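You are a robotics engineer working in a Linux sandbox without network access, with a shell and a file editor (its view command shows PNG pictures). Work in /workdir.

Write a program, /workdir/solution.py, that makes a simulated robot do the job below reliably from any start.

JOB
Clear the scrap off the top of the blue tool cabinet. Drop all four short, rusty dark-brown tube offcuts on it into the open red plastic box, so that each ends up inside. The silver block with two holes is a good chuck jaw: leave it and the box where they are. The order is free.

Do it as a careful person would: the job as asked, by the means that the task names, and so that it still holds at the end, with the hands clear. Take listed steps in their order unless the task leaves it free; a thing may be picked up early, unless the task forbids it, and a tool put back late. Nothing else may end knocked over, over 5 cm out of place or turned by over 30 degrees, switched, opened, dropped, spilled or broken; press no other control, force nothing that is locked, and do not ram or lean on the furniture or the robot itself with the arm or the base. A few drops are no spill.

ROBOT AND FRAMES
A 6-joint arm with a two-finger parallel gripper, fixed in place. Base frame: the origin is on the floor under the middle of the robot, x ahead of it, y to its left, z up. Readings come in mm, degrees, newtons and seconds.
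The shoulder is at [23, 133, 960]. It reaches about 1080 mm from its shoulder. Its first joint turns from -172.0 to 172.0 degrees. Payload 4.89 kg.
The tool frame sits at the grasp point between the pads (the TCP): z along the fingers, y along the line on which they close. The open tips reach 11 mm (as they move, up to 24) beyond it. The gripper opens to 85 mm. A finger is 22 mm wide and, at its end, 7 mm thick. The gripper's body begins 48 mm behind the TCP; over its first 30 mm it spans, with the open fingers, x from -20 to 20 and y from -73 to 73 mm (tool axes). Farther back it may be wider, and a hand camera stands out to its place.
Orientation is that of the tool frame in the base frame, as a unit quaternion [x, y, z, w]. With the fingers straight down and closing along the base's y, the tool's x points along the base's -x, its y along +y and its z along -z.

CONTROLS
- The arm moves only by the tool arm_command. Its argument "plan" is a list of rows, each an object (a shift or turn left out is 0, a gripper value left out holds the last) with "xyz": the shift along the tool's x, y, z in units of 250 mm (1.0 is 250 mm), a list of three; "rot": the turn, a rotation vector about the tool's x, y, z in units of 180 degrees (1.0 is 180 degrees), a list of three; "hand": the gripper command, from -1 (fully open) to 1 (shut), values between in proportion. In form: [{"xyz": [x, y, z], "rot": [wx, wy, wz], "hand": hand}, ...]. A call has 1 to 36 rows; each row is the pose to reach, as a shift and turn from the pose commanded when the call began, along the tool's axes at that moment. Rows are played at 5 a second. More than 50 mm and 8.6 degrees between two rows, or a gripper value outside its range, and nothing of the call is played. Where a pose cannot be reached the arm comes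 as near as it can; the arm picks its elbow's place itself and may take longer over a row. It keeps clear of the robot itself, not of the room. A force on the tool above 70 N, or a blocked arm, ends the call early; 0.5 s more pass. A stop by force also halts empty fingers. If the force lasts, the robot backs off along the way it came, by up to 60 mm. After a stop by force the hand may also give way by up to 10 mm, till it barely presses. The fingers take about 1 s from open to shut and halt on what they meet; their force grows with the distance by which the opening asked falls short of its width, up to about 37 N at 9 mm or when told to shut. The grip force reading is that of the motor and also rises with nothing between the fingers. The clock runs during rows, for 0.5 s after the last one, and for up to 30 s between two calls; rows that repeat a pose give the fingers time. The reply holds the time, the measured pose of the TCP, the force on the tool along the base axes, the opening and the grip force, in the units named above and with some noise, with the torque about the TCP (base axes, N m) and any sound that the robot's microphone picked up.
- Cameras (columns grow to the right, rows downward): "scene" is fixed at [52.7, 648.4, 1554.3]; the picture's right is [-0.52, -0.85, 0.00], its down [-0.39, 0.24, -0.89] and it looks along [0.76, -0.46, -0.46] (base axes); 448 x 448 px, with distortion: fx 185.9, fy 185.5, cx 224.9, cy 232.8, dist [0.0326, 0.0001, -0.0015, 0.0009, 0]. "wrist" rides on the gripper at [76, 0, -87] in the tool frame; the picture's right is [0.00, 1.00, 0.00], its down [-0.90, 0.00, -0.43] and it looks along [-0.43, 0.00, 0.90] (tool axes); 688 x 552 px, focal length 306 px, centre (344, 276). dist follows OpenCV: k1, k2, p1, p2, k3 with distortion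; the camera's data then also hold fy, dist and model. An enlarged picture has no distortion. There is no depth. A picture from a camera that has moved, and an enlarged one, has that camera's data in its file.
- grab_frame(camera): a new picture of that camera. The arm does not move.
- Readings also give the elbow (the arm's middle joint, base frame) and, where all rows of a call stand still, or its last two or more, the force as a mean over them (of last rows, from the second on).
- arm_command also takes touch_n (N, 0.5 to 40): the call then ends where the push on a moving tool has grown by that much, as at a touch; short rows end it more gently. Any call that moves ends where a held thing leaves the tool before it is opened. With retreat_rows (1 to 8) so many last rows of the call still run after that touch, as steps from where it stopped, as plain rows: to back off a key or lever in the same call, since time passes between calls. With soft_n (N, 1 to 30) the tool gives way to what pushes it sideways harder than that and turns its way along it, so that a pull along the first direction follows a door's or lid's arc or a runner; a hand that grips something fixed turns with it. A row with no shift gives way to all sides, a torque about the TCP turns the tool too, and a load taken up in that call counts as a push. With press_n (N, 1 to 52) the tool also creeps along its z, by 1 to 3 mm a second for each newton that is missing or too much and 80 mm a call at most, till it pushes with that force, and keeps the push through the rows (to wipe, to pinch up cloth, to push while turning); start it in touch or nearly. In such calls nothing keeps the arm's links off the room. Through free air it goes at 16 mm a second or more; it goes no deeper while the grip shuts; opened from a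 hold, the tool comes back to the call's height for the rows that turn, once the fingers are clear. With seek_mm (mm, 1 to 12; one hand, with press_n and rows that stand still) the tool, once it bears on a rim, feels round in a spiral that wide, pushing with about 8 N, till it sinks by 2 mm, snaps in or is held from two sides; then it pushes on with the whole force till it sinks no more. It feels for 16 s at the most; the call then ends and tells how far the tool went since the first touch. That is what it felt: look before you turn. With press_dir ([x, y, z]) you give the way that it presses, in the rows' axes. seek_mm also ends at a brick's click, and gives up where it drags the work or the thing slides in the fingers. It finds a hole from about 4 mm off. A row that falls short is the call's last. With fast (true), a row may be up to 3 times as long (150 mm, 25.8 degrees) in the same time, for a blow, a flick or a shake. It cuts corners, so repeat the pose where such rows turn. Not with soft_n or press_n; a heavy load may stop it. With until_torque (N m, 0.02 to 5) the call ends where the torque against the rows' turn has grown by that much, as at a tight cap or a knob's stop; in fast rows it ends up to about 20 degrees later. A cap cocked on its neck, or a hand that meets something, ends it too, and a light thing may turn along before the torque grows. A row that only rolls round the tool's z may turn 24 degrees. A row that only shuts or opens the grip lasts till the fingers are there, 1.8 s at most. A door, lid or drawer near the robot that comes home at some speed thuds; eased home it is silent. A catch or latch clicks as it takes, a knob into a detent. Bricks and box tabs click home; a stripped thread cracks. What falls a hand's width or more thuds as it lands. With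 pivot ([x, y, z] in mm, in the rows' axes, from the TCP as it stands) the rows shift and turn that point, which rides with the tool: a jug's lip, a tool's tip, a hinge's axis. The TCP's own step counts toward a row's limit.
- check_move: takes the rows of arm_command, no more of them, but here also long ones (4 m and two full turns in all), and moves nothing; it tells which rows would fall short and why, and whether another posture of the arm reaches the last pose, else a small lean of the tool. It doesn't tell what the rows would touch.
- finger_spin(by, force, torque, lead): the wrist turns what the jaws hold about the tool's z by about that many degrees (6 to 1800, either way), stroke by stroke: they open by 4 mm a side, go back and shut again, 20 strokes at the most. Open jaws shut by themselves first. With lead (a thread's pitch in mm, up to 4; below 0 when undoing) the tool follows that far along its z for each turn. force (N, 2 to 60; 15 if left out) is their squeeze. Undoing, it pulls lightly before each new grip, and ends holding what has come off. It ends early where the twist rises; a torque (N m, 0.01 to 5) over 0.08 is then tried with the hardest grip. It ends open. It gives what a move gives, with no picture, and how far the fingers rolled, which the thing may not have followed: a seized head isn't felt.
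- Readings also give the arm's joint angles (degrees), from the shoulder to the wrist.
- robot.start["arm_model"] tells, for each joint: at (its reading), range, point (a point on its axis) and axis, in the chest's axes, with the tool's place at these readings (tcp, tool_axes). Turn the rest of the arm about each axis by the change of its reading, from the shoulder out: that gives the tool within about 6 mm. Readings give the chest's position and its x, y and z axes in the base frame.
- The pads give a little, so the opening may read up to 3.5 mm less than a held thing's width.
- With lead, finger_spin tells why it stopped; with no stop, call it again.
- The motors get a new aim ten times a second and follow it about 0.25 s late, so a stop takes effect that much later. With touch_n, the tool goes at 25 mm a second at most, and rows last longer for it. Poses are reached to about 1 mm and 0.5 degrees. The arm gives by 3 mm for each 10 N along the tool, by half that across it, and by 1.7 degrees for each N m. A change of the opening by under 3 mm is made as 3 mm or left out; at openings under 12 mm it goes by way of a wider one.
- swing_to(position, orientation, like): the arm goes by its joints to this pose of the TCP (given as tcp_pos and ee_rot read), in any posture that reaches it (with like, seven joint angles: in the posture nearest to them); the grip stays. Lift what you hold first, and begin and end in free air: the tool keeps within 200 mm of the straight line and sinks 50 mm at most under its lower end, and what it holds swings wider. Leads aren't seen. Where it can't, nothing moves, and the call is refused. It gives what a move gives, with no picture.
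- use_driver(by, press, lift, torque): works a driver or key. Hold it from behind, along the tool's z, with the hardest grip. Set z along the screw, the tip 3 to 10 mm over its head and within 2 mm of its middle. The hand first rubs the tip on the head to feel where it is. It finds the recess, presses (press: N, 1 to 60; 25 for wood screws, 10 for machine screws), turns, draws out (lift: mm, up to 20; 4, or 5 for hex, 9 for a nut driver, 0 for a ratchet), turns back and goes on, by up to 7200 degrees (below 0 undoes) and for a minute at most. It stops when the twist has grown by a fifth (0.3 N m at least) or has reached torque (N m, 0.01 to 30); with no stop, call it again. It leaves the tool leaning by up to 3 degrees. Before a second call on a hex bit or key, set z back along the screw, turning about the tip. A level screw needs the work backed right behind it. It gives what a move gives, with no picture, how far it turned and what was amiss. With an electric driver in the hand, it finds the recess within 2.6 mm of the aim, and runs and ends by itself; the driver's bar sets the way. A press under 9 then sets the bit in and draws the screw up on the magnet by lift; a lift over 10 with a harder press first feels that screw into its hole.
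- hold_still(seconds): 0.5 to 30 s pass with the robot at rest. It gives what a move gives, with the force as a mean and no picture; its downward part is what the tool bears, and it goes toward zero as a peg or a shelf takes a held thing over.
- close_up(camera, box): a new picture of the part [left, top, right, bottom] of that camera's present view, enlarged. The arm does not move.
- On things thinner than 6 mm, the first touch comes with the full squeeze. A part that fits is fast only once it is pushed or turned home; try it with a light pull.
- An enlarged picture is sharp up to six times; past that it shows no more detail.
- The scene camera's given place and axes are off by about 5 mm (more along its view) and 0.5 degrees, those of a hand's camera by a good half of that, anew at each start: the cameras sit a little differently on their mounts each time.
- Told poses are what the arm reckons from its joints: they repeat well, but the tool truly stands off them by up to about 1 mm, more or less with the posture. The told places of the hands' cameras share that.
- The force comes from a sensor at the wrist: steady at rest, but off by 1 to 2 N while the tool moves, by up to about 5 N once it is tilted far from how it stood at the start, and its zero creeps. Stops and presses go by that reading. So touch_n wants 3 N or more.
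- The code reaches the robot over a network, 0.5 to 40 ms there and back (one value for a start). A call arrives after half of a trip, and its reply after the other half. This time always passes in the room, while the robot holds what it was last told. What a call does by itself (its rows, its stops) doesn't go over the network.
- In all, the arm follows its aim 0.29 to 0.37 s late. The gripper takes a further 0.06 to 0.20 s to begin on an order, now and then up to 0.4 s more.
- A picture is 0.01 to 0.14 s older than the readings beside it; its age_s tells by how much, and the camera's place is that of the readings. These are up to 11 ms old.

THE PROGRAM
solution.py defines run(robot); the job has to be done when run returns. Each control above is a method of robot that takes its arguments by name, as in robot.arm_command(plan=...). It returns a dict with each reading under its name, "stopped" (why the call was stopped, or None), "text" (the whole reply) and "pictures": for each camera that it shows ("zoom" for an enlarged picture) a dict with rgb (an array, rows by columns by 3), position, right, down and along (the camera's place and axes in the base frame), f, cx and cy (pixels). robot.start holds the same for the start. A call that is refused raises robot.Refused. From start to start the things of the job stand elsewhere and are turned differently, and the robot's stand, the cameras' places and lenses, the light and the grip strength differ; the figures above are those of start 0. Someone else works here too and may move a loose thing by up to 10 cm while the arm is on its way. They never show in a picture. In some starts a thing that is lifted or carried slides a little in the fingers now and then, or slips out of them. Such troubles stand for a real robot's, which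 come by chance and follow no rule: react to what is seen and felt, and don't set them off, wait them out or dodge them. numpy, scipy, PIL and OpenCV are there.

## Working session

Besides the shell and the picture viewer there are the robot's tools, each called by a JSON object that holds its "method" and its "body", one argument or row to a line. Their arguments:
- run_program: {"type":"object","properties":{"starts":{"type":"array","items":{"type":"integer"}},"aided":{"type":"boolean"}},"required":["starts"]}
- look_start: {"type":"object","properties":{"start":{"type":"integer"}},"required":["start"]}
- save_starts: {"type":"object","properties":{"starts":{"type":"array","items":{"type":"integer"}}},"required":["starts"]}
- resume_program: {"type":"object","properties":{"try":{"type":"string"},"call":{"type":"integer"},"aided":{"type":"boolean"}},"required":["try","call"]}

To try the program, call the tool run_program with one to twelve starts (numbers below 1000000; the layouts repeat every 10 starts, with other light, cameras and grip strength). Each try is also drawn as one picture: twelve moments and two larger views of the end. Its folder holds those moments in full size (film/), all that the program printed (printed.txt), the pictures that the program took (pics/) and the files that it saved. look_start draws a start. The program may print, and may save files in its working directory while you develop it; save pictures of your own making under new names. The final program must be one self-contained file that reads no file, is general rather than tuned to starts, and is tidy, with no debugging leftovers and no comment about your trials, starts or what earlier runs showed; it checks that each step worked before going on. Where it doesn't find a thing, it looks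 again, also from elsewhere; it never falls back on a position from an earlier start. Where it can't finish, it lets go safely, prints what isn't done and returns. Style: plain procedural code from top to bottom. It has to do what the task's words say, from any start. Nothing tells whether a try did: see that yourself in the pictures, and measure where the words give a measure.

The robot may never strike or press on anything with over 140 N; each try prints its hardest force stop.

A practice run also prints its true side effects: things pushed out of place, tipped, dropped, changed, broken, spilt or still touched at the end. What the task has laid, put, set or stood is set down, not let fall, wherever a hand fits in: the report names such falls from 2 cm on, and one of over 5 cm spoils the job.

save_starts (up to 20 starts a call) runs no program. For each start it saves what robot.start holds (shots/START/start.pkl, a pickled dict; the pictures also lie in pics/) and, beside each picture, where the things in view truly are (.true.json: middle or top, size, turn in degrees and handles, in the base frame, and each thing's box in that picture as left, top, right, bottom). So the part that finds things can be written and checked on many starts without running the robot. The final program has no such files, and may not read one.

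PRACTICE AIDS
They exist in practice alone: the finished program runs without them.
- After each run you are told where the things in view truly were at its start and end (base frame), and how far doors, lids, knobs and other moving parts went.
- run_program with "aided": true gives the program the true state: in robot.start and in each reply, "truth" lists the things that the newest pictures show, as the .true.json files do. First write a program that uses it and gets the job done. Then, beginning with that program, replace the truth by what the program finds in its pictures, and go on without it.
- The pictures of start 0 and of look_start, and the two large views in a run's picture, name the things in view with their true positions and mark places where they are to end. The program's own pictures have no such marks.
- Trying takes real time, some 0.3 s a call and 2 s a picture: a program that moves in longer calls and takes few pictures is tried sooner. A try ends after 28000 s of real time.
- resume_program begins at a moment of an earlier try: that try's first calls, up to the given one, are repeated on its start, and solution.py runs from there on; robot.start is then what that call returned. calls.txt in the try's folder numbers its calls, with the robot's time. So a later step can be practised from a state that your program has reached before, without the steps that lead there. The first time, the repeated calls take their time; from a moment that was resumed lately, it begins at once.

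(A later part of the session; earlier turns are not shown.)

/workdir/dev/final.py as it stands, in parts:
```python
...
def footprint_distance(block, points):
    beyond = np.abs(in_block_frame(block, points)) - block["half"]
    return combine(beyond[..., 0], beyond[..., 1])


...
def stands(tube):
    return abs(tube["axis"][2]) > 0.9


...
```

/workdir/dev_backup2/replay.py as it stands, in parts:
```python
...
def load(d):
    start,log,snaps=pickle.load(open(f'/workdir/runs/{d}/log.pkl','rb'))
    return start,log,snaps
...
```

View /workdir/pics/seq_100.png

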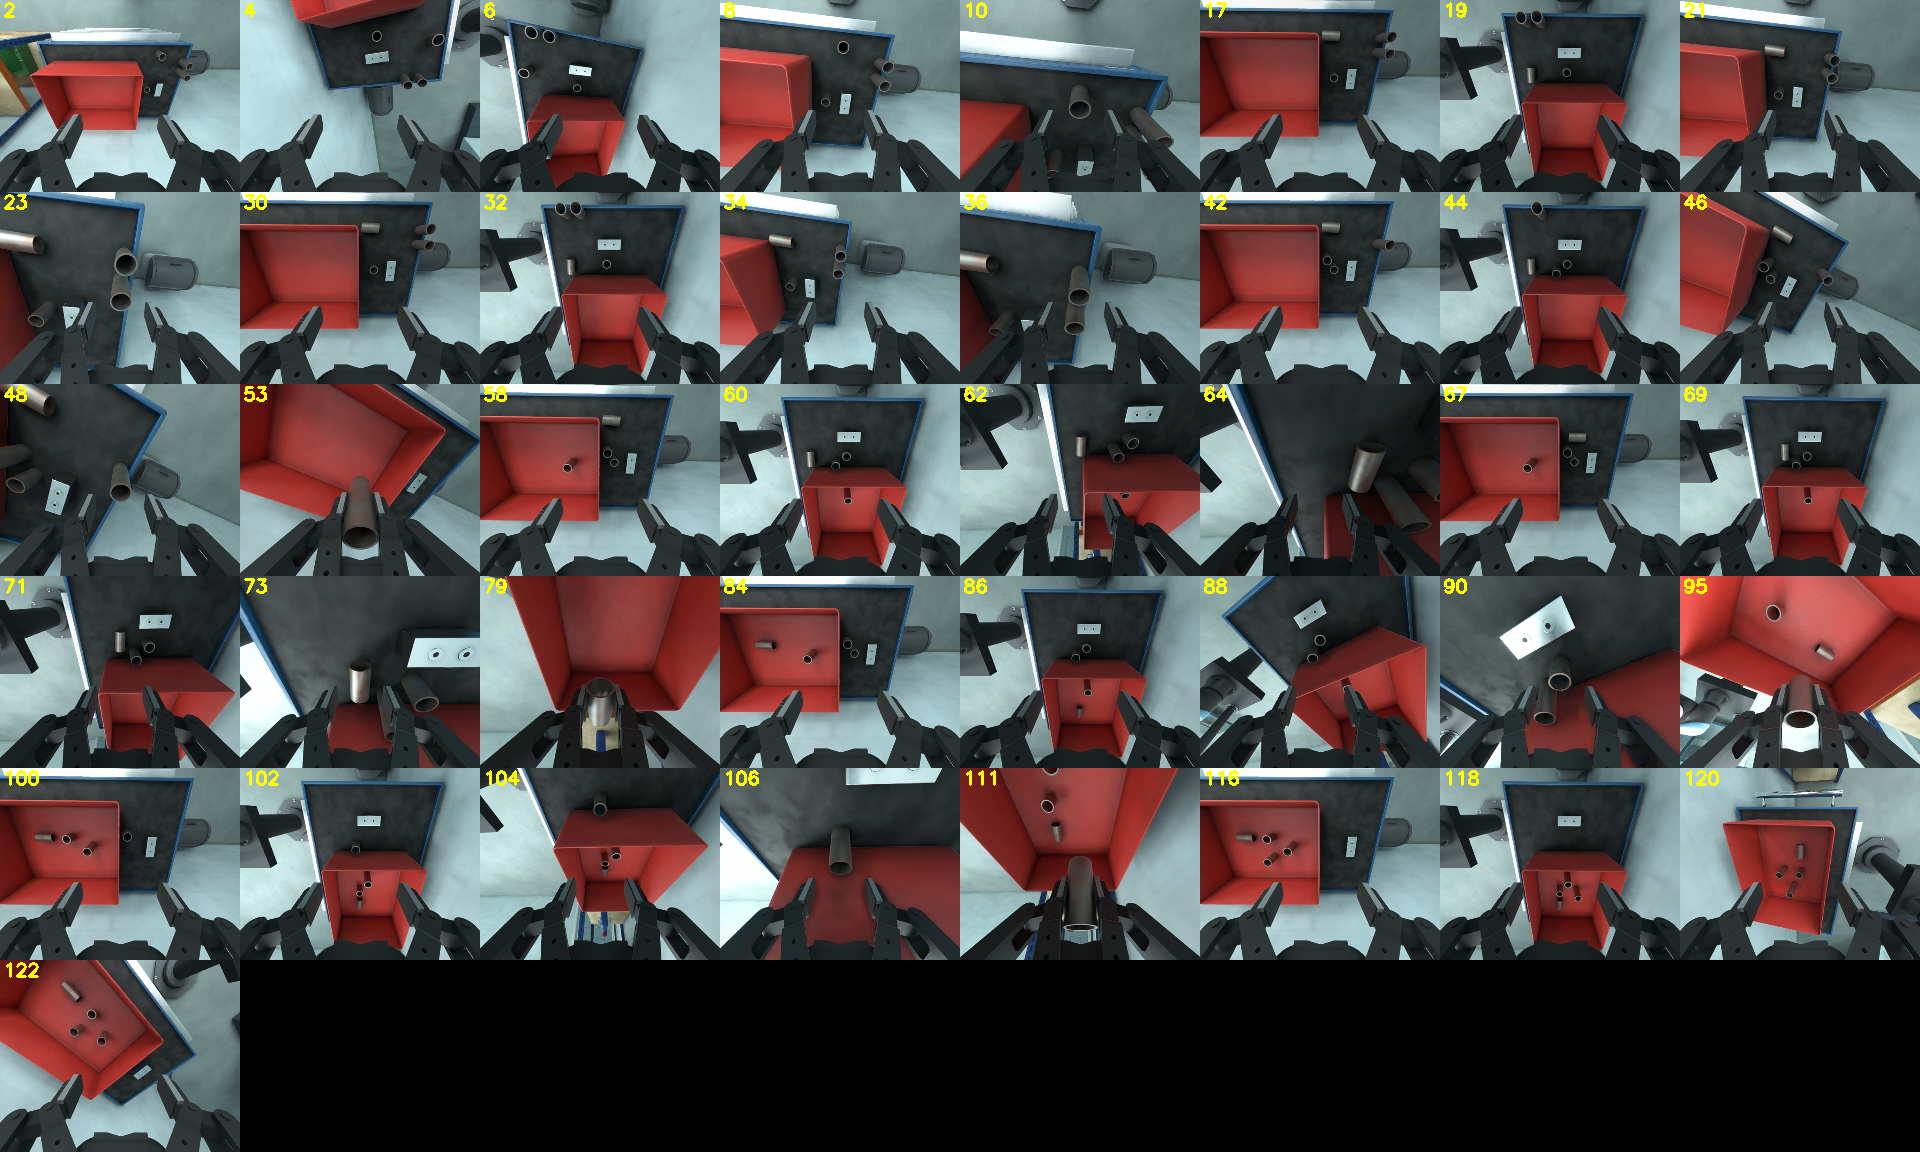

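View /workdir/pics/seq_101.png

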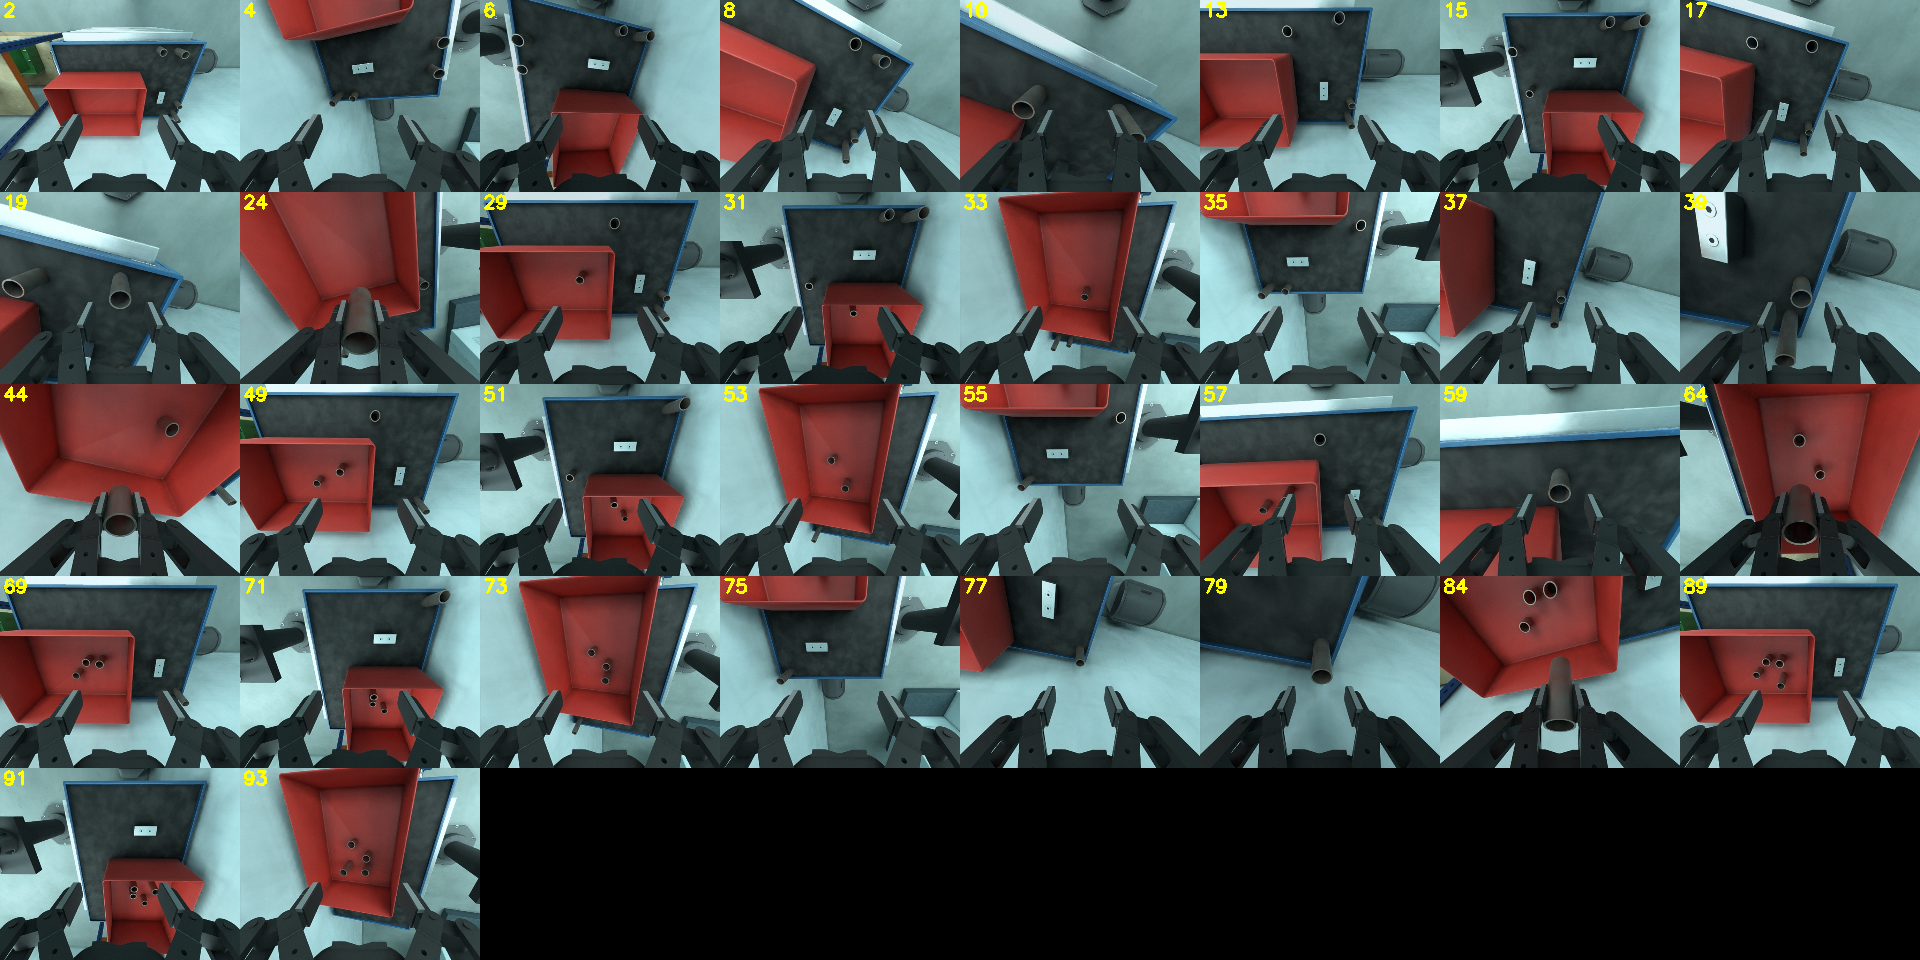

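View /workdir/pics/seq_103.png

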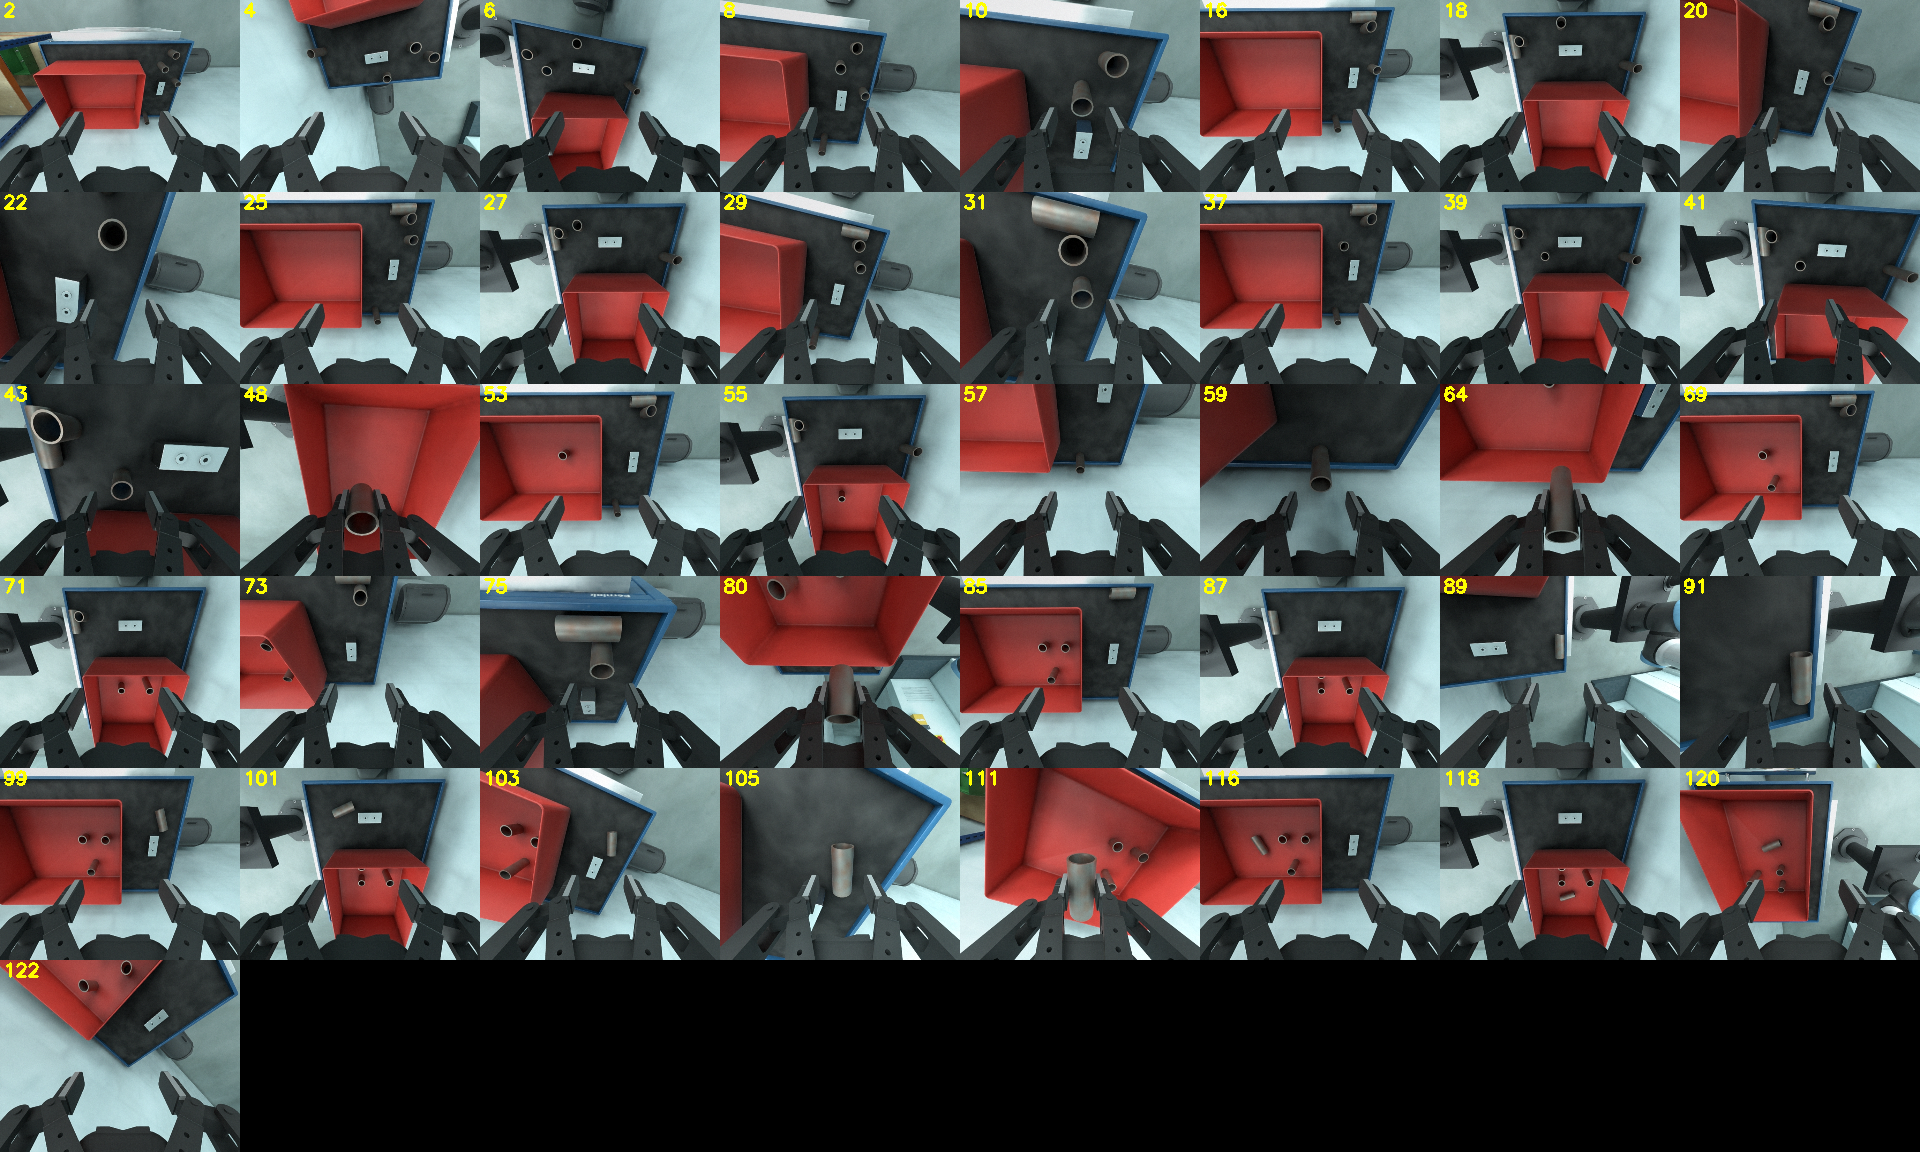

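{"method": "run_program", "body": {
  "starts": [210,311,412,513,614,715,816,917,1018,1119,1229,1339]
}}

```text
start 210: the program ran to its end; ended at 522 s after 172 calls; force stops 0; side effects: offcut on the floor; picture: runs/022_start210/film.png
truly, at the start (base frame, mm): rusty offcut middle [743.0, 9.0, 985.0], turned 22.0 degrees; scrap box middle [760.0, -246.0, 1045.0], turned 0.0 degrees; rusty offcut middle [576.0, 48.0, 989.0], turned -63.0 degrees; rusty offcut middle [657.0, 165.0, 1005.0], turned -90.0 degrees; rusty offcut middle [611.0, 167.0, 997.0], turned -4.0 degrees
truly, at the end (base frame, mm): rusty offcut middle [745.0, -313.0, 989.0], turned 28.0 degrees; scrap box middle [760.0, -246.0, 1045.0], turned 0.0 degrees; rusty offcut middle [485.0, -336.0, 15.0], turned 25.0 degrees; rusty offcut middle [748.0, -155.0, 1009.0], turned -89.0 degrees; rusty offcut middle [720.0, -232.0, 1001.0], turned 26.0 degrees; soft chuck jaw middle [750.0, 74.0, 980.0], turned 0.0 degrees; top tool cabinet drawer middle [661.0, -150.0, 872.0], slid to 0.0 (shut 0.0, open 375.0)
truly, parts that move: top tool cabinet drawer slides from 0 (shut) to 375 (open) mm: 0 at the start, 0 to 0 on the way, 0 at the end; second tool cabinet drawer slides from 0 (shut) to 375 (open) mm: 0 at the start, 0 to 0 on the way, 0 at the end; third tool cabinet drawer slides from 0 (shut) to 375 (open) mm: 0 at the start, 0 to 0 on the way, 0 at the end; fourth tool cabinet drawer slides from 0 (shut) to 375 (open) mm: 0 at the start, 0 to 0 on the way, 0 at the end
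Not done: 3 of 4 offcuts seen in the box, 0 on the cabinet.

start 311: the program ran to its end; ended at 337 s after 117 calls; force stops 0; side effects: none; picture: runs/022_start311/film.png
truly, at the start (base frame, mm): rusty offcut middle [864.0, 208.0, 985.0], turned -98.0 degrees; scrap box middle [814.0, -230.0, 1045.0], turned 0.0 degrees; rusty offcut middle [563.0, 45.0, 989.0], turned -176.0 degrees; rusty offcut middle [939.0, 205.0, 1005.0], turned -158.0 degrees; rusty offcut middle [569.0, 128.0, 997.0], turned -8.0 degrees
truly, at the end (base frame, mm): rusty offcut middle [774.0, -190.0, 989.0], turned -176.0 degrees; scrap box middle [814.0, -230.0, 1045.0], turned 0.0 degrees; rusty offcut middle [774.0, -138.0, 993.0], turned -145.0 degrees; rusty offcut middle [831.0, -218.0, 1009.0], turned 173.0 degrees; rusty offcut middle [866.0, -136.0, 1001.0], turned -8.0 degrees
truly, parts that move: top tool cabinet drawer slides from 0 (shut) to 375 (open) mm: 0 at the start, 0 to 0 on the way, 0 at the end; second tool cabinet drawer slides from 0 (shut) to 375 (open) mm: 0 at the start, 0 to 0 on the way, 0 at the end; third tool cabinet drawer slides from 0 (shut) to 375 (open) mm: 0 at the start, 0 to 0 on the way, 0 at the end; fourth tool cabinet drawer slides from 0 (shut) to 375 (open) mm: 0 at the start, 0 to 0 on the way, 0 at the end
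Done: all 4 offcuts are in the box.

start 412: the program ran to its end; ended at 249 s after 87 calls; force stops 0; side effects: none; picture: runs/022_start412/film.png
truly, at the start (base frame, mm): rusty offcut middle [750.0, 137.0, 985.0], turned 172.0 degrees; scrap box middle [625.0, -280.0, 1045.0], turned 0.0 degrees; rusty offcut middle [597.0, 88.0, 989.0], turned 22.0 degrees; rusty offcut middle [834.0, -46.0, 1005.0], turned -90.0 degrees; rusty offcut middle [577.0, 159.0, 997.0], turned 73.0 degrees
truly, at the end (base frame, mm): rusty offcut middle [666.0, -190.0, 989.0], turned 172.0 degrees; scrap box middle [625.0, -280.0, 1045.0], turned 0.0 degrees; rusty offcut middle [585.0, -240.0, 993.0], turned 21.0 degrees; rusty offcut middle [694.0, -269.0, 1009.0], turned -90.0 degrees; rusty offcut middle [637.0, -322.0, 1001.0], turned 72.0 degrees; soft chuck jaw middle [615.0, 40.0, 980.0], turned 0.0 degrees; top tool cabinet drawer middle [561.0, -150.0, 872.0], slid to 0.0 (shut 0.0, open 375.0)
truly, parts that move: top tool cabinet drawer slides from 0 (shut) to 375 (open) mm: 0 at the start, 0 to 0 on the way, 0 at the end; second tool cabinet drawer slides from 0 (shut) to 375 (open) mm: 0 at the start, 0 to 0 on the way, 0 at the end; third tool cabinet drawer slides from 0 (shut) to 375 (open) mm: 0 at the start, 0 to 0 on the way, 0 at the end; fourth tool cabinet drawer slides from 0 (shut) to 375 (open) mm: 0 at the start, 0 to 0 on the way, 0 at the end
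Done: all 4 offcuts are in the box.

start 513: the program ran to its end; ended at 214 s after 74 calls; force stops 0; side effects: none; picture: runs/022_start513/film.png
truly, at the start (base frame, mm): rusty offcut middle [719.0, 156.0, 985.0], turned 99.0 degrees; scrap box middle [760.0, -241.0, 1045.0], turned 0.0 degrees; rusty offcut middle [579.0, 103.0, 989.0], turned -89.0 degrees; rusty offcut middle [959.0, 27.0, 1005.0], turned -81.0 degrees; rusty offcut middle [634.0, 65.0, 997.0], turned -8.0 degrees
truly, at the end (base frame, mm): rusty offcut middle [719.0, -303.0, 989.0], turned 159.0 degrees; scrap box middle [760.0, -241.0, 1045.0], turned 0.0 degrees; rusty offcut middle [747.0, -252.0, 993.0], turned -89.0 degrees; rusty offcut middle [852.0, -147.0, 1009.0], turned -81.0 degrees; rusty offcut middle [746.0, -148.0, 1001.0], turned -9.0 degrees; soft chuck jaw middle [750.0, 79.0, 980.0], turned 0.0 degrees
truly, parts that move: top tool cabinet drawer slides from 0 (shut) to 375 (open) mm: 0 at the start, 0 to 0 on the way, 0 at the end; second tool cabinet drawer slides from 0 (shut) to 375 (open) mm: 0 at the start, 0 to 0 on the way, 0 at the end; third tool cabinet drawer slides from 0 (shut) to 375 (open) mm: 0 at the start, 0 to 0 on the way, 0 at the end; fourth tool cabinet drawer slides from 0 (shut) to 375 (open) mm: 0 at the start, 0 to 0 on the way, 0 at the end
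Done: all 4 offcuts are in the box.

start 614: the program ran to its end; ended at 213 s after 74 calls; force stops 0; side effects: none; picture: runs/022_start614/film.png
truly, at the start (base frame, mm): rusty offcut middle [753.0, -43.0, 985.0], turned -91.0 degrees; scrap box middle [632.0, -282.0, 1045.0], turned 180.0 degrees; rusty offcut middle [553.0, -51.0, 989.0], turned 175.0 degrees; rusty offcut middle [811.0, -11.0, 1005.0], turned -161.0 degrees; rusty offcut middle [509.0, 18.0, 997.0], turned -110.0 degrees; soft chuck jaw middle [586.0, 40.0, 980.0], turned 0.0 degrees
truly, at the end (base frame, mm): rusty offcut middle [617.0, -349.0, 989.0], turned -152.0 degrees; scrap box middle [632.0, -282.0, 1045.0], turned -180.0 degrees; rusty offcut middle [537.0, -321.0, 993.0], turned 86.0 degrees; rusty offcut middle [672.0, -243.0, 1009.0], turned -161.0 degrees; rusty offcut middle [619.0, -190.0, 1001.0], turned -111.0 degrees; soft chuck jaw middle [586.0, 40.0, 980.0], turned 0.0 degrees
truly, parts that move: top tool cabinet drawer slides from 0 (shut) to 375 (open) mm: 0 at the start, 0 to 0 on the way, 0 at the end; second tool cabinet drawer slides from 0 (shut) to 375 (open) mm: 0 at the start, 0 to 0 on the way, 0 at the end; third tool cabinet drawer slides from 0 (shut) to 375 (open) mm: 0 at the start, 0 to 0 on the way, 0 at the end; fourth tool cabinet drawer slides from 0 (shut) to 375 (open) mm: 0 at the start, 0 to 0 on the way, 0 at the end
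Done: all 4 offcuts are in the box.

start 715: the program ran to its end; ended at 220 s after 74 calls; force stops 0; side effects: none; picture: runs/022_start715/film.png
truly, at the start (base frame, mm): rusty offcut middle [797.0, 187.0, 985.0], turned -66.0 degrees; scrap box middle [747.0, -230.0, 1045.0], turned 0.0 degrees; rusty offcut middle [544.0, 163.0, 989.0], turned -117.0 degrees; rusty offcut middle [717.0, 143.0, 1005.0], turned -119.0 degrees; rusty offcut middle [621.0, 50.0, 997.0], turned 3.0 degrees
truly, at the end (base frame, mm): rusty offcut middle [706.0, -292.0, 989.0], turned -7.0 degrees; scrap box middle [747.0, -230.0, 1045.0], turned 0.0 degrees; rusty offcut middle [732.0, -240.0, 993.0], turned -117.0 degrees; rusty offcut middle [732.0, -187.0, 1009.0], turned -120.0 degrees; rusty offcut middle [732.0, -137.0, 1001.0], turned 3.0 degrees; soft chuck jaw middle [737.0, 90.0, 980.0], turned 0.0 degrees
truly, parts that move: top tool cabinet drawer slides from 0 (shut) to 375 (open) mm: 0 at the start, 0 to 0 on the way, 0 at the end; second tool cabinet drawer slides from 0 (shut) to 375 (open) mm: 0 at the start, 0 to 0 on the way, 0 at the end; third tool cabinet drawer slides from 0 (shut) to 375 (open) mm: 0 at the start, 0 to 0 on the way, 0 at the end; fourth tool cabinet drawer slides from 0 (shut) to 375 (open) mm: 0 at the start, 0 to 0 on the way, 0 at the end
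Done: all 4 offcuts are in the box.

start 816: the program ran to its end; ended at 252 s after 94 calls; force stops 0; side effects: none; picture: runs/022_start816/film.png
truly, at the start (base frame, mm): rusty offcut middle [797.0, 150.0, 985.0], turned 16.0 degrees; scrap box middle [753.0, -241.0, 1045.0], turned -180.0 degrees; rusty offcut middle [546.0, -105.0, 989.0], turned 45.0 degrees; rusty offcut middle [690.0, -4.0, 1005.0], turned -175.0 degrees; rusty offcut middle [526.0, -17.0, 997.0], turned 31.0 degrees
truly, at the end (base frame, mm): rusty offcut middle [713.0, -306.0, 989.0], turned 11.0 degrees; scrap box middle [753.0, -241.0, 1045.0], turned -180.0 degrees; rusty offcut middle [768.0, -255.0, 993.0], turned 46.0 degrees; rusty offcut middle [821.0, -202.0, 1009.0], turned -116.0 degrees; rusty offcut middle [740.0, -147.0, 1001.0], turned 17.0 degrees
truly, parts that move: top tool cabinet drawer slides from 0 (shut) to 375 (open) mm: 0 at the start, 0 to 0 on the way, 0 at the end; second tool cabinet drawer slides from 0 (shut) to 375 (open) mm: 0 at the start, 0 to 0 on the way, 0 at the end; third tool cabinet drawer slides from 0 (shut) to 375 (open) mm: 0 at the start, 0 to 0 on the way, 0 at the end; fourth tool cabinet drawer slides from 0 (shut) to 375 (open) mm: 0 at the start, 0 to 0 on the way, 0 at the end
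Done: all 4 offcuts are in the box.

start 917: the program ran to its end; ended at 204 s after 70 calls; force stops 0; side effects: none; picture: runs/022_start917/film.png
truly, at the start (base frame, mm): rusty offcut middle [714.0, -19.0, 985.0], turned 45.0 degrees; scrap box middle [826.0, -330.0, 1045.0], turned 0.0 degrees; rusty offcut middle [563.0, -283.0, 989.0], turned 144.0 degrees; rusty offcut middle [801.0, -66.0, 1005.0], turned -156.0 degrees; rusty offcut middle [589.0, 8.0, 997.0], turned 166.0 degrees
truly, at the end (base frame, mm): rusty offcut middle [791.0, -331.0, 989.0], turned -14.0 degrees; scrap box middle [826.0, -330.0, 1045.0], turned 0.0 degrees; rusty offcut middle [757.0, -237.0, 993.0], turned 21.0 degrees; rusty offcut middle [789.0, -410.0, 1009.0], turned -160.0 degrees; rusty offcut middle [848.0, -243.0, 1001.0], turned 136.0 degrees; soft chuck jaw middle [816.0, -10.0, 980.0], turned 0.0 degrees
truly, parts that move: top tool cabinet drawer slides from 0 (shut) to 375 (open) mm: 0 at the start, 0 to 0 on the way, 0 at the end; second tool cabinet drawer slides from 0 (shut) to 375 (open) mm: 0 at the start, 0 to 0 on the way, 0 at the end; third tool cabinet drawer slides from 0 (shut) to 375 (open) mm: 0 at the start, 0 to 0 on the way, 0 at the end; fourth tool cabinet drawer slides from 0 (shut) to 375 (open) mm: 0 at the start, 0 to 0 on the way, 0 at the end
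Done: all 4 offcuts are in the box.

start 1018: the program ran to its end; ended at 236 s after 85 calls; force stops 0; side effects: none; picture: runs/022_start1018/film.png
truly, at the start (base frame, mm): rusty offcut middle [780.0, -88.0, 985.0], turned -26.0 degrees; scrap box middle [705.0, -293.0, 1045.0], turned -87.0 degrees; rusty offcut middle [625.0, 74.0, 989.0], turned -156.0 degrees; rusty offcut middle [891.0, -27.0, 1005.0], turned -49.0 degrees; rusty offcut middle [626.0, -2.0, 997.0], turned -63.0 degrees
truly, at the end (base frame, mm): rusty offcut middle [773.0, -358.0, 989.0], turned -28.0 degrees; scrap box middle [705.0, -293.0, 1045.0], turned -87.0 degrees; rusty offcut middle [639.0, -256.0, 993.0], turned -156.0 degrees; rusty offcut middle [771.0, -250.0, 1009.0], turned -50.0 degrees; rusty offcut middle [689.0, -307.0, 1001.0], turned -55.0 degrees
truly, parts that move: top tool cabinet drawer slides from 0 (shut) to 375 (open) mm: 0 at the start, 0 to 0 on the way, 0 at the end; second tool cabinet drawer slides from 0 (shut) to 375 (open) mm: 0 at the start, 0 to 0 on the way, 0 at the end; third tool cabinet drawer slides from 0 (shut) to 375 (open) mm: 0 at the start, 0 to 0 on the way, 0 at the end; fourth tool cabinet drawer slides from 0 (shut) to 375 (open) mm: 0 at the start, 0 to 0 on the way, 0 at the end
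Done: all 4 offcuts are in the box.

start 1119: the program ran to its end; ended at 211 s after 72 calls; force stops 0; side effects: none; picture: runs/022_start1119/film.png
truly, at the start (base frame, mm): rusty offcut middle [885.0, -228.0, 985.0], turned -98.0 degrees; scrap box middle [650.0, -256.0, 1045.0], turned -177.0 degrees; rusty offcut middle [707.0, 6.0, 989.0], turned -58.0 degrees; rusty offcut middle [664.0, 129.0, 1005.0], turned -20.0 degrees; rusty offcut middle [549.0, 141.0, 997.0], turned 94.0 degrees
truly, at the end (base frame, mm): rusty offcut middle [694.0, -295.0, 989.0], turned -95.0 degrees; scrap box middle [650.0, -256.0, 1045.0], turned -177.0 degrees; rusty offcut middle [610.0, -274.0, 993.0], turned -57.0 degrees; rusty offcut middle [688.0, -189.0, 1009.0], turned -20.0 degrees; rusty offcut middle [631.0, -165.0, 1001.0], turned 97.0 degrees; soft chuck jaw middle [700.0, 74.0, 980.0], turned 0.0 degrees
truly, parts that move: top tool cabinet drawer slides from 0 (shut) to 375 (open) mm: 0 at the start, 0 to 0 on the way, 0 at the end; second tool cabinet drawer slides from 0 (shut) to 375 (open) mm: 0 at the start, 0 to 0 on the way, 0 at the end; third tool cabinet drawer slides from 0 (shut) to 375 (open) mm: 0 at the start, 0 to 0 on the way, 0 at the end; fourth tool cabinet drawer slides from 0 (shut) to 375 (open) mm: 0 at the start, 0 to 0 on the way, 0 at the end
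Done: all 4 offcuts are in the box.

start 1229: the program ran to its end; ended at 254 s after 85 calls; force stops 0; side effects: none; picture: runs/022_start1229/film.png
truly, at the start (base frame, mm): rusty offcut middle [885.0, -228.0, 985.0], turned -98.0 degrees; scrap box middle [650.0, -256.0, 1045.0], turned -177.0 degrees; rusty offcut middle [707.0, 6.0, 989.0], turned -58.0 degrees; rusty offcut middle [664.0, 129.0, 1005.0], turned -20.0 degrees; rusty offcut middle [549.0, 141.0, 997.0], turned 94.0 degrees
truly, at the end (base frame, mm): rusty offcut middle [695.0, -322.0, 989.0], turned -135.0 degrees; scrap box middle [650.0, -256.0, 1045.0], turned -177.0 degrees; rusty offcut middle [689.0, -240.0, 993.0], turned -61.0 degrees; rusty offcut middle [610.0, -218.0, 1009.0], turned -22.0 degrees; rusty offcut middle [631.0, -163.0, 1001.0], turned 99.0 degrees; soft chuck jaw middle [700.0, 74.0, 980.0], turned 0.0 degrees
truly, parts that move: top tool cabinet drawer slides from 0 (shut) to 375 (open) mm: 0 at the start, 0 to 0 on the way, 0 at the end; second tool cabinet drawer slides from 0 (shut) to 375 (open) mm: 0 at the start, 0 to 0 on the way, 0 at the end; third tool cabinet drawer slides from 0 (shut) to 375 (open) mm: 0 at the start, 0 to 0 on the way, 0 at the end; fourth tool cabinet drawer slides from 0 (shut) to 375 (open) mm: 0 at the start, 0 to 0 on the way, 0 at the end
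Done: all 4 offcuts are in the box.

start 1339: the program ran to its end; ended at 219 s after 72 calls; force stops 0; side effects: none; picture: runs/022_start1339/film.png
truly, at the start (base frame, mm): rusty offcut middle [885.0, -228.0, 985.0], turned -98.0 degrees; scrap box middle [650.0, -256.0, 1045.0], turned -177.0 degrees; rusty offcut middle [707.0, 6.0, 989.0], turned -58.0 degrees; rusty offcut middle [664.0, 129.0, 1005.0], turned -20.0 degrees; rusty offcut middle [549.0, 141.0, 997.0], turned 94.0 degrees
truly, at the end (base frame, mm): rusty offcut middle [698.0, -372.0, 989.0], turned -127.0 degrees; scrap box middle [650.0, -256.0, 1045.0], turned -177.0 degrees; rusty offcut middle [640.0, -297.0, 993.0], turned -57.0 degrees; rusty offcut middle [688.0, -214.0, 1009.0], turned -20.0 degrees; rusty offcut middle [632.0, -165.0, 1001.0], turned 94.0 degrees; soft chuck jaw middle [700.0, 74.0, 980.0], turned 0.0 degrees
truly, parts that move: top tool cabinet drawer slides from 0 (shut) to 375 (open) mm: 0 at the start, 0 to 0 on the way, 0 at the end; second tool cabinet drawer slides from 0 (shut) to 375 (open) mm: 0 at the start, 0 to 0 on the way, 0 at the end; third tool cabinet drawer slides from 0 (shut) to 375 (open) mm: 0 at the start, 0 to 0 on the way, 0 at the end; fourth tool cabinet drawer slides from 0 (shut) to 375 (open) mm: 0 at the start, 0 to 0 on the way, 0 at the end
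Done: all 4 offcuts are in the box.
```

```bash
cd /workdir/runs; python3 - <<'E'
import cv2,glob,numpy as np,json
s=210
calls=[l.split() for l in open(f'022_start{s}/calls.txt')]
print(s,''.join('g' if c[3]=='grab_frame' else 'a' for c in calls))
f=sorted(glob.glob(f'/workdir/runs/022_start{s}/pics/*wrist.png'))[1:]
nums=[c[0] for c in calls if c[3]=='grab_frame']
ims=[cv2.putText(cv2.resize(cv2.imread(x),(300,240)),n,(3,16),0,0.6,(0,255,255),2) for x,n in zip(f,nums)][:24]
cv2.imwrite(f'/workdir/pics/seq_{s}.png',np.vstack([np.hstack(ims[k:k+6]) for k in range(0,len(ims),6)]))
print(' '.join(f"{c[0]}:{c[1]}" for c in calls[:60]))
E
```

```text
210 agagagagagaaaaaagagagagagagagagagaaaagaaaagagagagagagagagagaaaagaaaagagagagagagagagagaaaaaagagagagagagagagagaaaagaaaagagagagagagagagagagagagagagagagagagagagagagagagagagagag
1:2.1 2:2.1 3:5.6 4:5.6 5:11.1 6:11.1 7:19.0 8:19.0 9:27.7 10:27.7 11:31.6 12:33.7 13:36.6 14:38.9 15:40.0 16:42.1 17:42.2 18:46.2 19:46.2 20:54.6 21:54.6 22:59.5 23:59.5 24:66.7 25:66.7 26:75.4 27:75.4 28:82.5 29:82.5 30:88.9 31:88.9 32:97.7 33:97.7 34:101.8 35:103.8 36:106.9 37:109.5 38:109.5 39:119.8 40:121.4 41:123.9 42:126.1 43:126.1 44:129.9 45:130.0 46:138.3 47:138.3 48:143.0 49:143.0 50:150.1 51:150.1 52:159.1 53:159.1 54:166.0 55:166.0 56:171.8 57:171.8 58:180.8 59:180.9 60:185.0
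```

View /workdir/pics/seq_210.png

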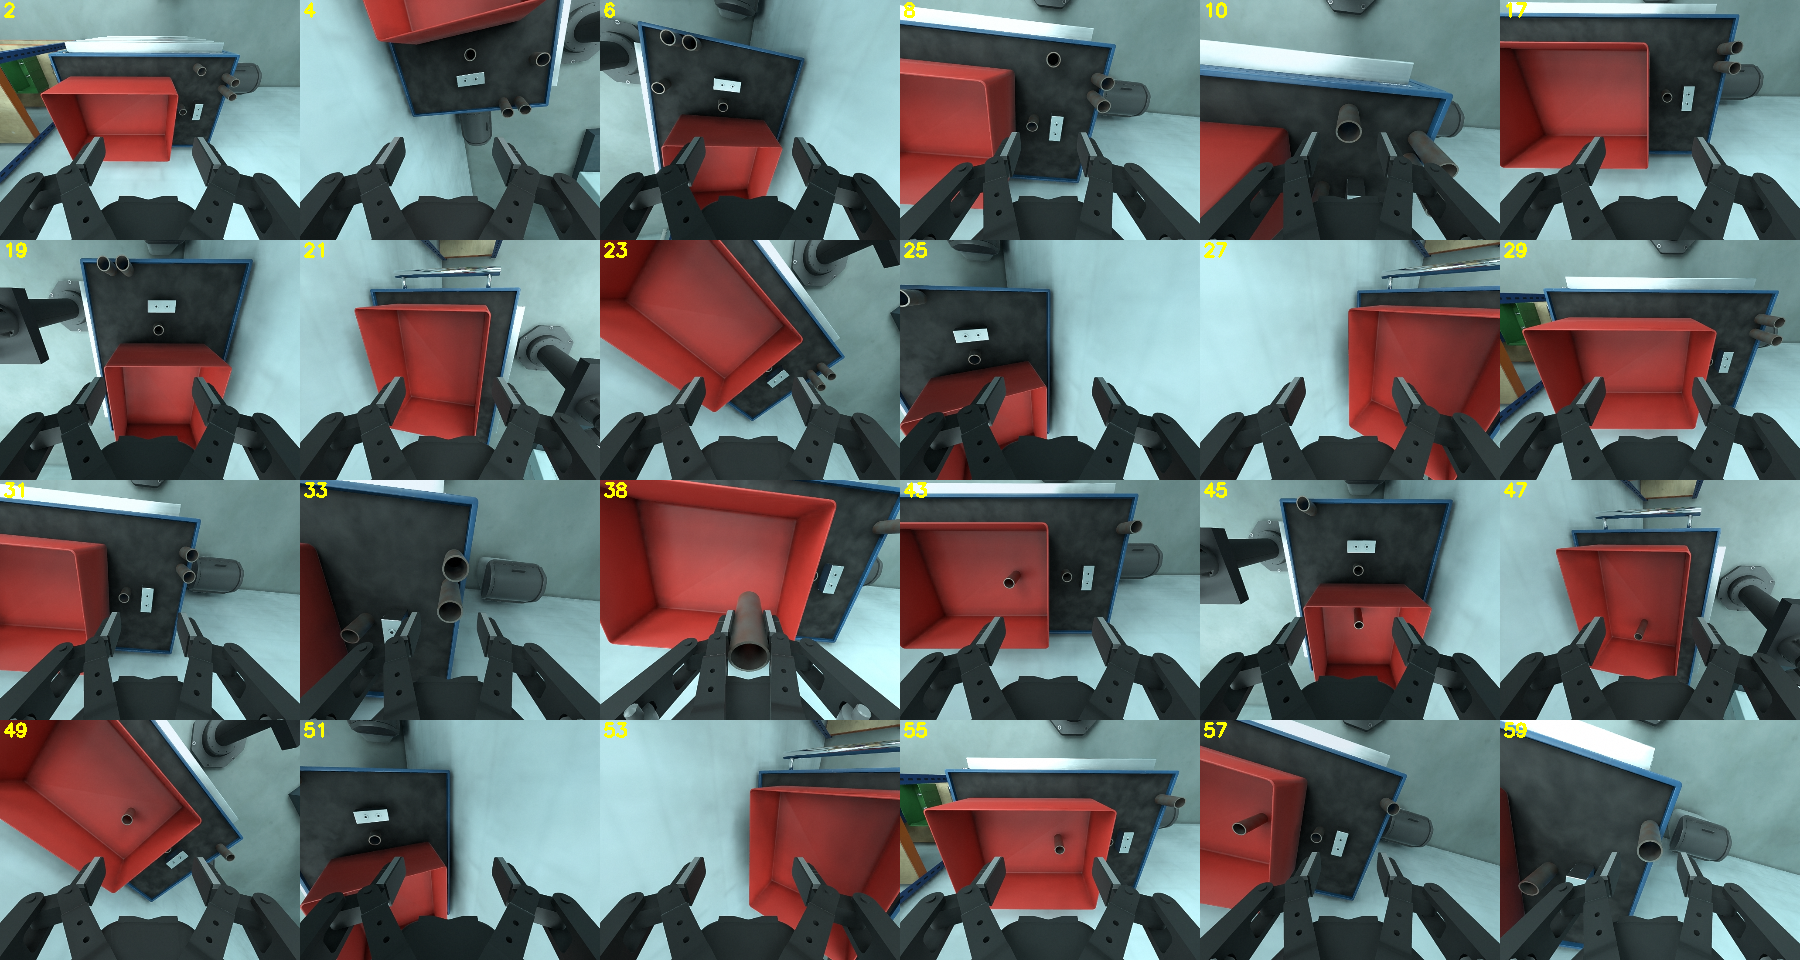

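```bash
cd /workdir/dev; cat > t27.py <<'E'
__name__='x'
exec(open('replay.py').read())
import os
for d in sorted(glob.glob('/workdir/runs/0*')):
    n=os.path.basename(d)
    if not os.path.exists(d+'/log.pkl') or n[:3] in ('010','012','013','014','020'): continue
    try: start,log,snaps=load(n)
    except Exception as e: continue
    for k,(name,kw,r) in enumerate(log,1):
        if name=='arm_command' and r['stopped'] and 'held thing left' in r['stopped']:
            before=[s for c,s in snaps if c<k][-1]; after=[(c,s) for c,s in snaps if c>k]
            if not after: continue
            nxt=next((j for j in range(k,len(log)) if log[j][0]=='arm_command' and 'touch_n' in log[j][1]),len(log))
            a=[s for c,s in after if c<=nxt][-1] if any(c<=nxt for c,s in after) else after[0][1]
            old=before['on_top']+before['in_box']
            new=[t for t in a['on_top']+a['in_box'] if min(np.linalg.norm(t['centre']-u['centre']) for u in old)>12]
            p=np.array(r['tcp_pos'])
            print(n,k,p,f"edge {-footprint_distance(a['cabinet'],p):.0f} box {footprint_distance(a['box'],p):.0f} ->",[('S' if stands(t) else 'L',(t['centre']-p)[:2].round().tolist(),f"edge {-footprint_distance(a['cabinet'],t['centre']):.0f} box {footprint_distance(a['box'],t['centre']):.0f}") for t in new])
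E
python3 t27.py
```

```text
007_start5 30 [ 633.2  -28.  1226.3] edge 143 box 3 -> [('S', [-29.0, 68.0], 'edge 114 box 71')]
008_start3 29 [ 593.9   79.2 1202.5] edge 54 box 121 -> []
008_start3 78 [ 934.2   22.3 1135. ] edge 42 box 70 -> []Traceback (most recent call last):
  File "/workdir/dev/t27.py", line 11, in <module>
    before=[s for c,s in snaps if c<k][-1]; after=[(c,s) for c,s in snaps if c>k]
           ~~~~~~~~~~~~~~~~~~~~~~~~~~~^^^^
IndexError: list index out of range
```

```bash
cd /workdir/dev; sed -i "s/            before=\[s for c,s in snaps if c<k\]\[-1\]; /            if not any(c<k for c,s in snaps): continue\n            before=[s for c,s in snaps if c<k][-1]; /" t27.py; python3 t27.py
```

```text
007_start5 30 [ 633.2  -28.  1226.3] edge 143 box 3 -> [('S', [-29.0, 68.0], 'edge 114 box 71')]
008_start3 29 [ 593.9   79.2 1202.5] edge 54 box 121 -> []
008_start3 78 [ 934.2   22.3 1135. ] edge 42 box 70 -> []
011_start20 61 [ 744.4   -7.6 1126.9] edge 187 box 40 -> [('L', [42.0, 18.0], 'edge 169 box 59')]
011_start25 13 [ 558.8  139.  1201.3] edge 69 box 174 -> [('L', [3.0, 21.0], 'edge 71 box 194')]
011_start26 13 [ 535.   -23.7 1124.5] edge 44 box 71 -> []
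011_start26 26 [ 795.2  144.8 1079.8] edge 35 box 186 -> []
011_start26 87 [ 689.4   -1.4 1116.8] edge 181 box 40 -> []
011_start32 13 [ 746.3  127.  1088.8] edge 51 box 208 -> [('L', [-79.0, -0.0], 'edge 51 box 207')]
011_start32 74 [ 664.   110.1 1120.5] edge 68 box 191 -> [('S', [10.0, -38.0], 'edge 106 box 152')]
011_start32 87 [ 671.3   50.2 1149.8] edge 128 box 131 -> []
011_start34 45 [ 752.9  -42.1 1197.5] edge 126 box 41 -> [('L', [16.0, 18.0], 'edge 110 box 59')]
015_start63 13 [ 648.4   64.5 1216.5] edge 110 box 107 -> [('L', [23.0, 45.0], 'edge 69 box 152')]
015_start63 42 [ 723.4  145.4 1075.3] edge 34 box 188 -> []
015_start63 55 [ 723.6   77.1 1188.1] edge 102 box 120 -> [('L', [18.0, 68.0], 'edge 34 box 188')]
015_start79 45 [ 706.5    6.9 1155.5] edge 172 box 59 -> [('L', [15.0, -7.0], 'edge 180 box 51')]
016_start76 22 [ 580.   -14.9 1194.2] edge 89 box 35 -> [('L', [-3.0, -79.0], 'edge 86 box 27')]
018_start99 13 [ 573.6  105.6 1154.9] edge 72 box 165 -> [('S', [-13.0, 22.0], 'edge 50 box 188')]
```

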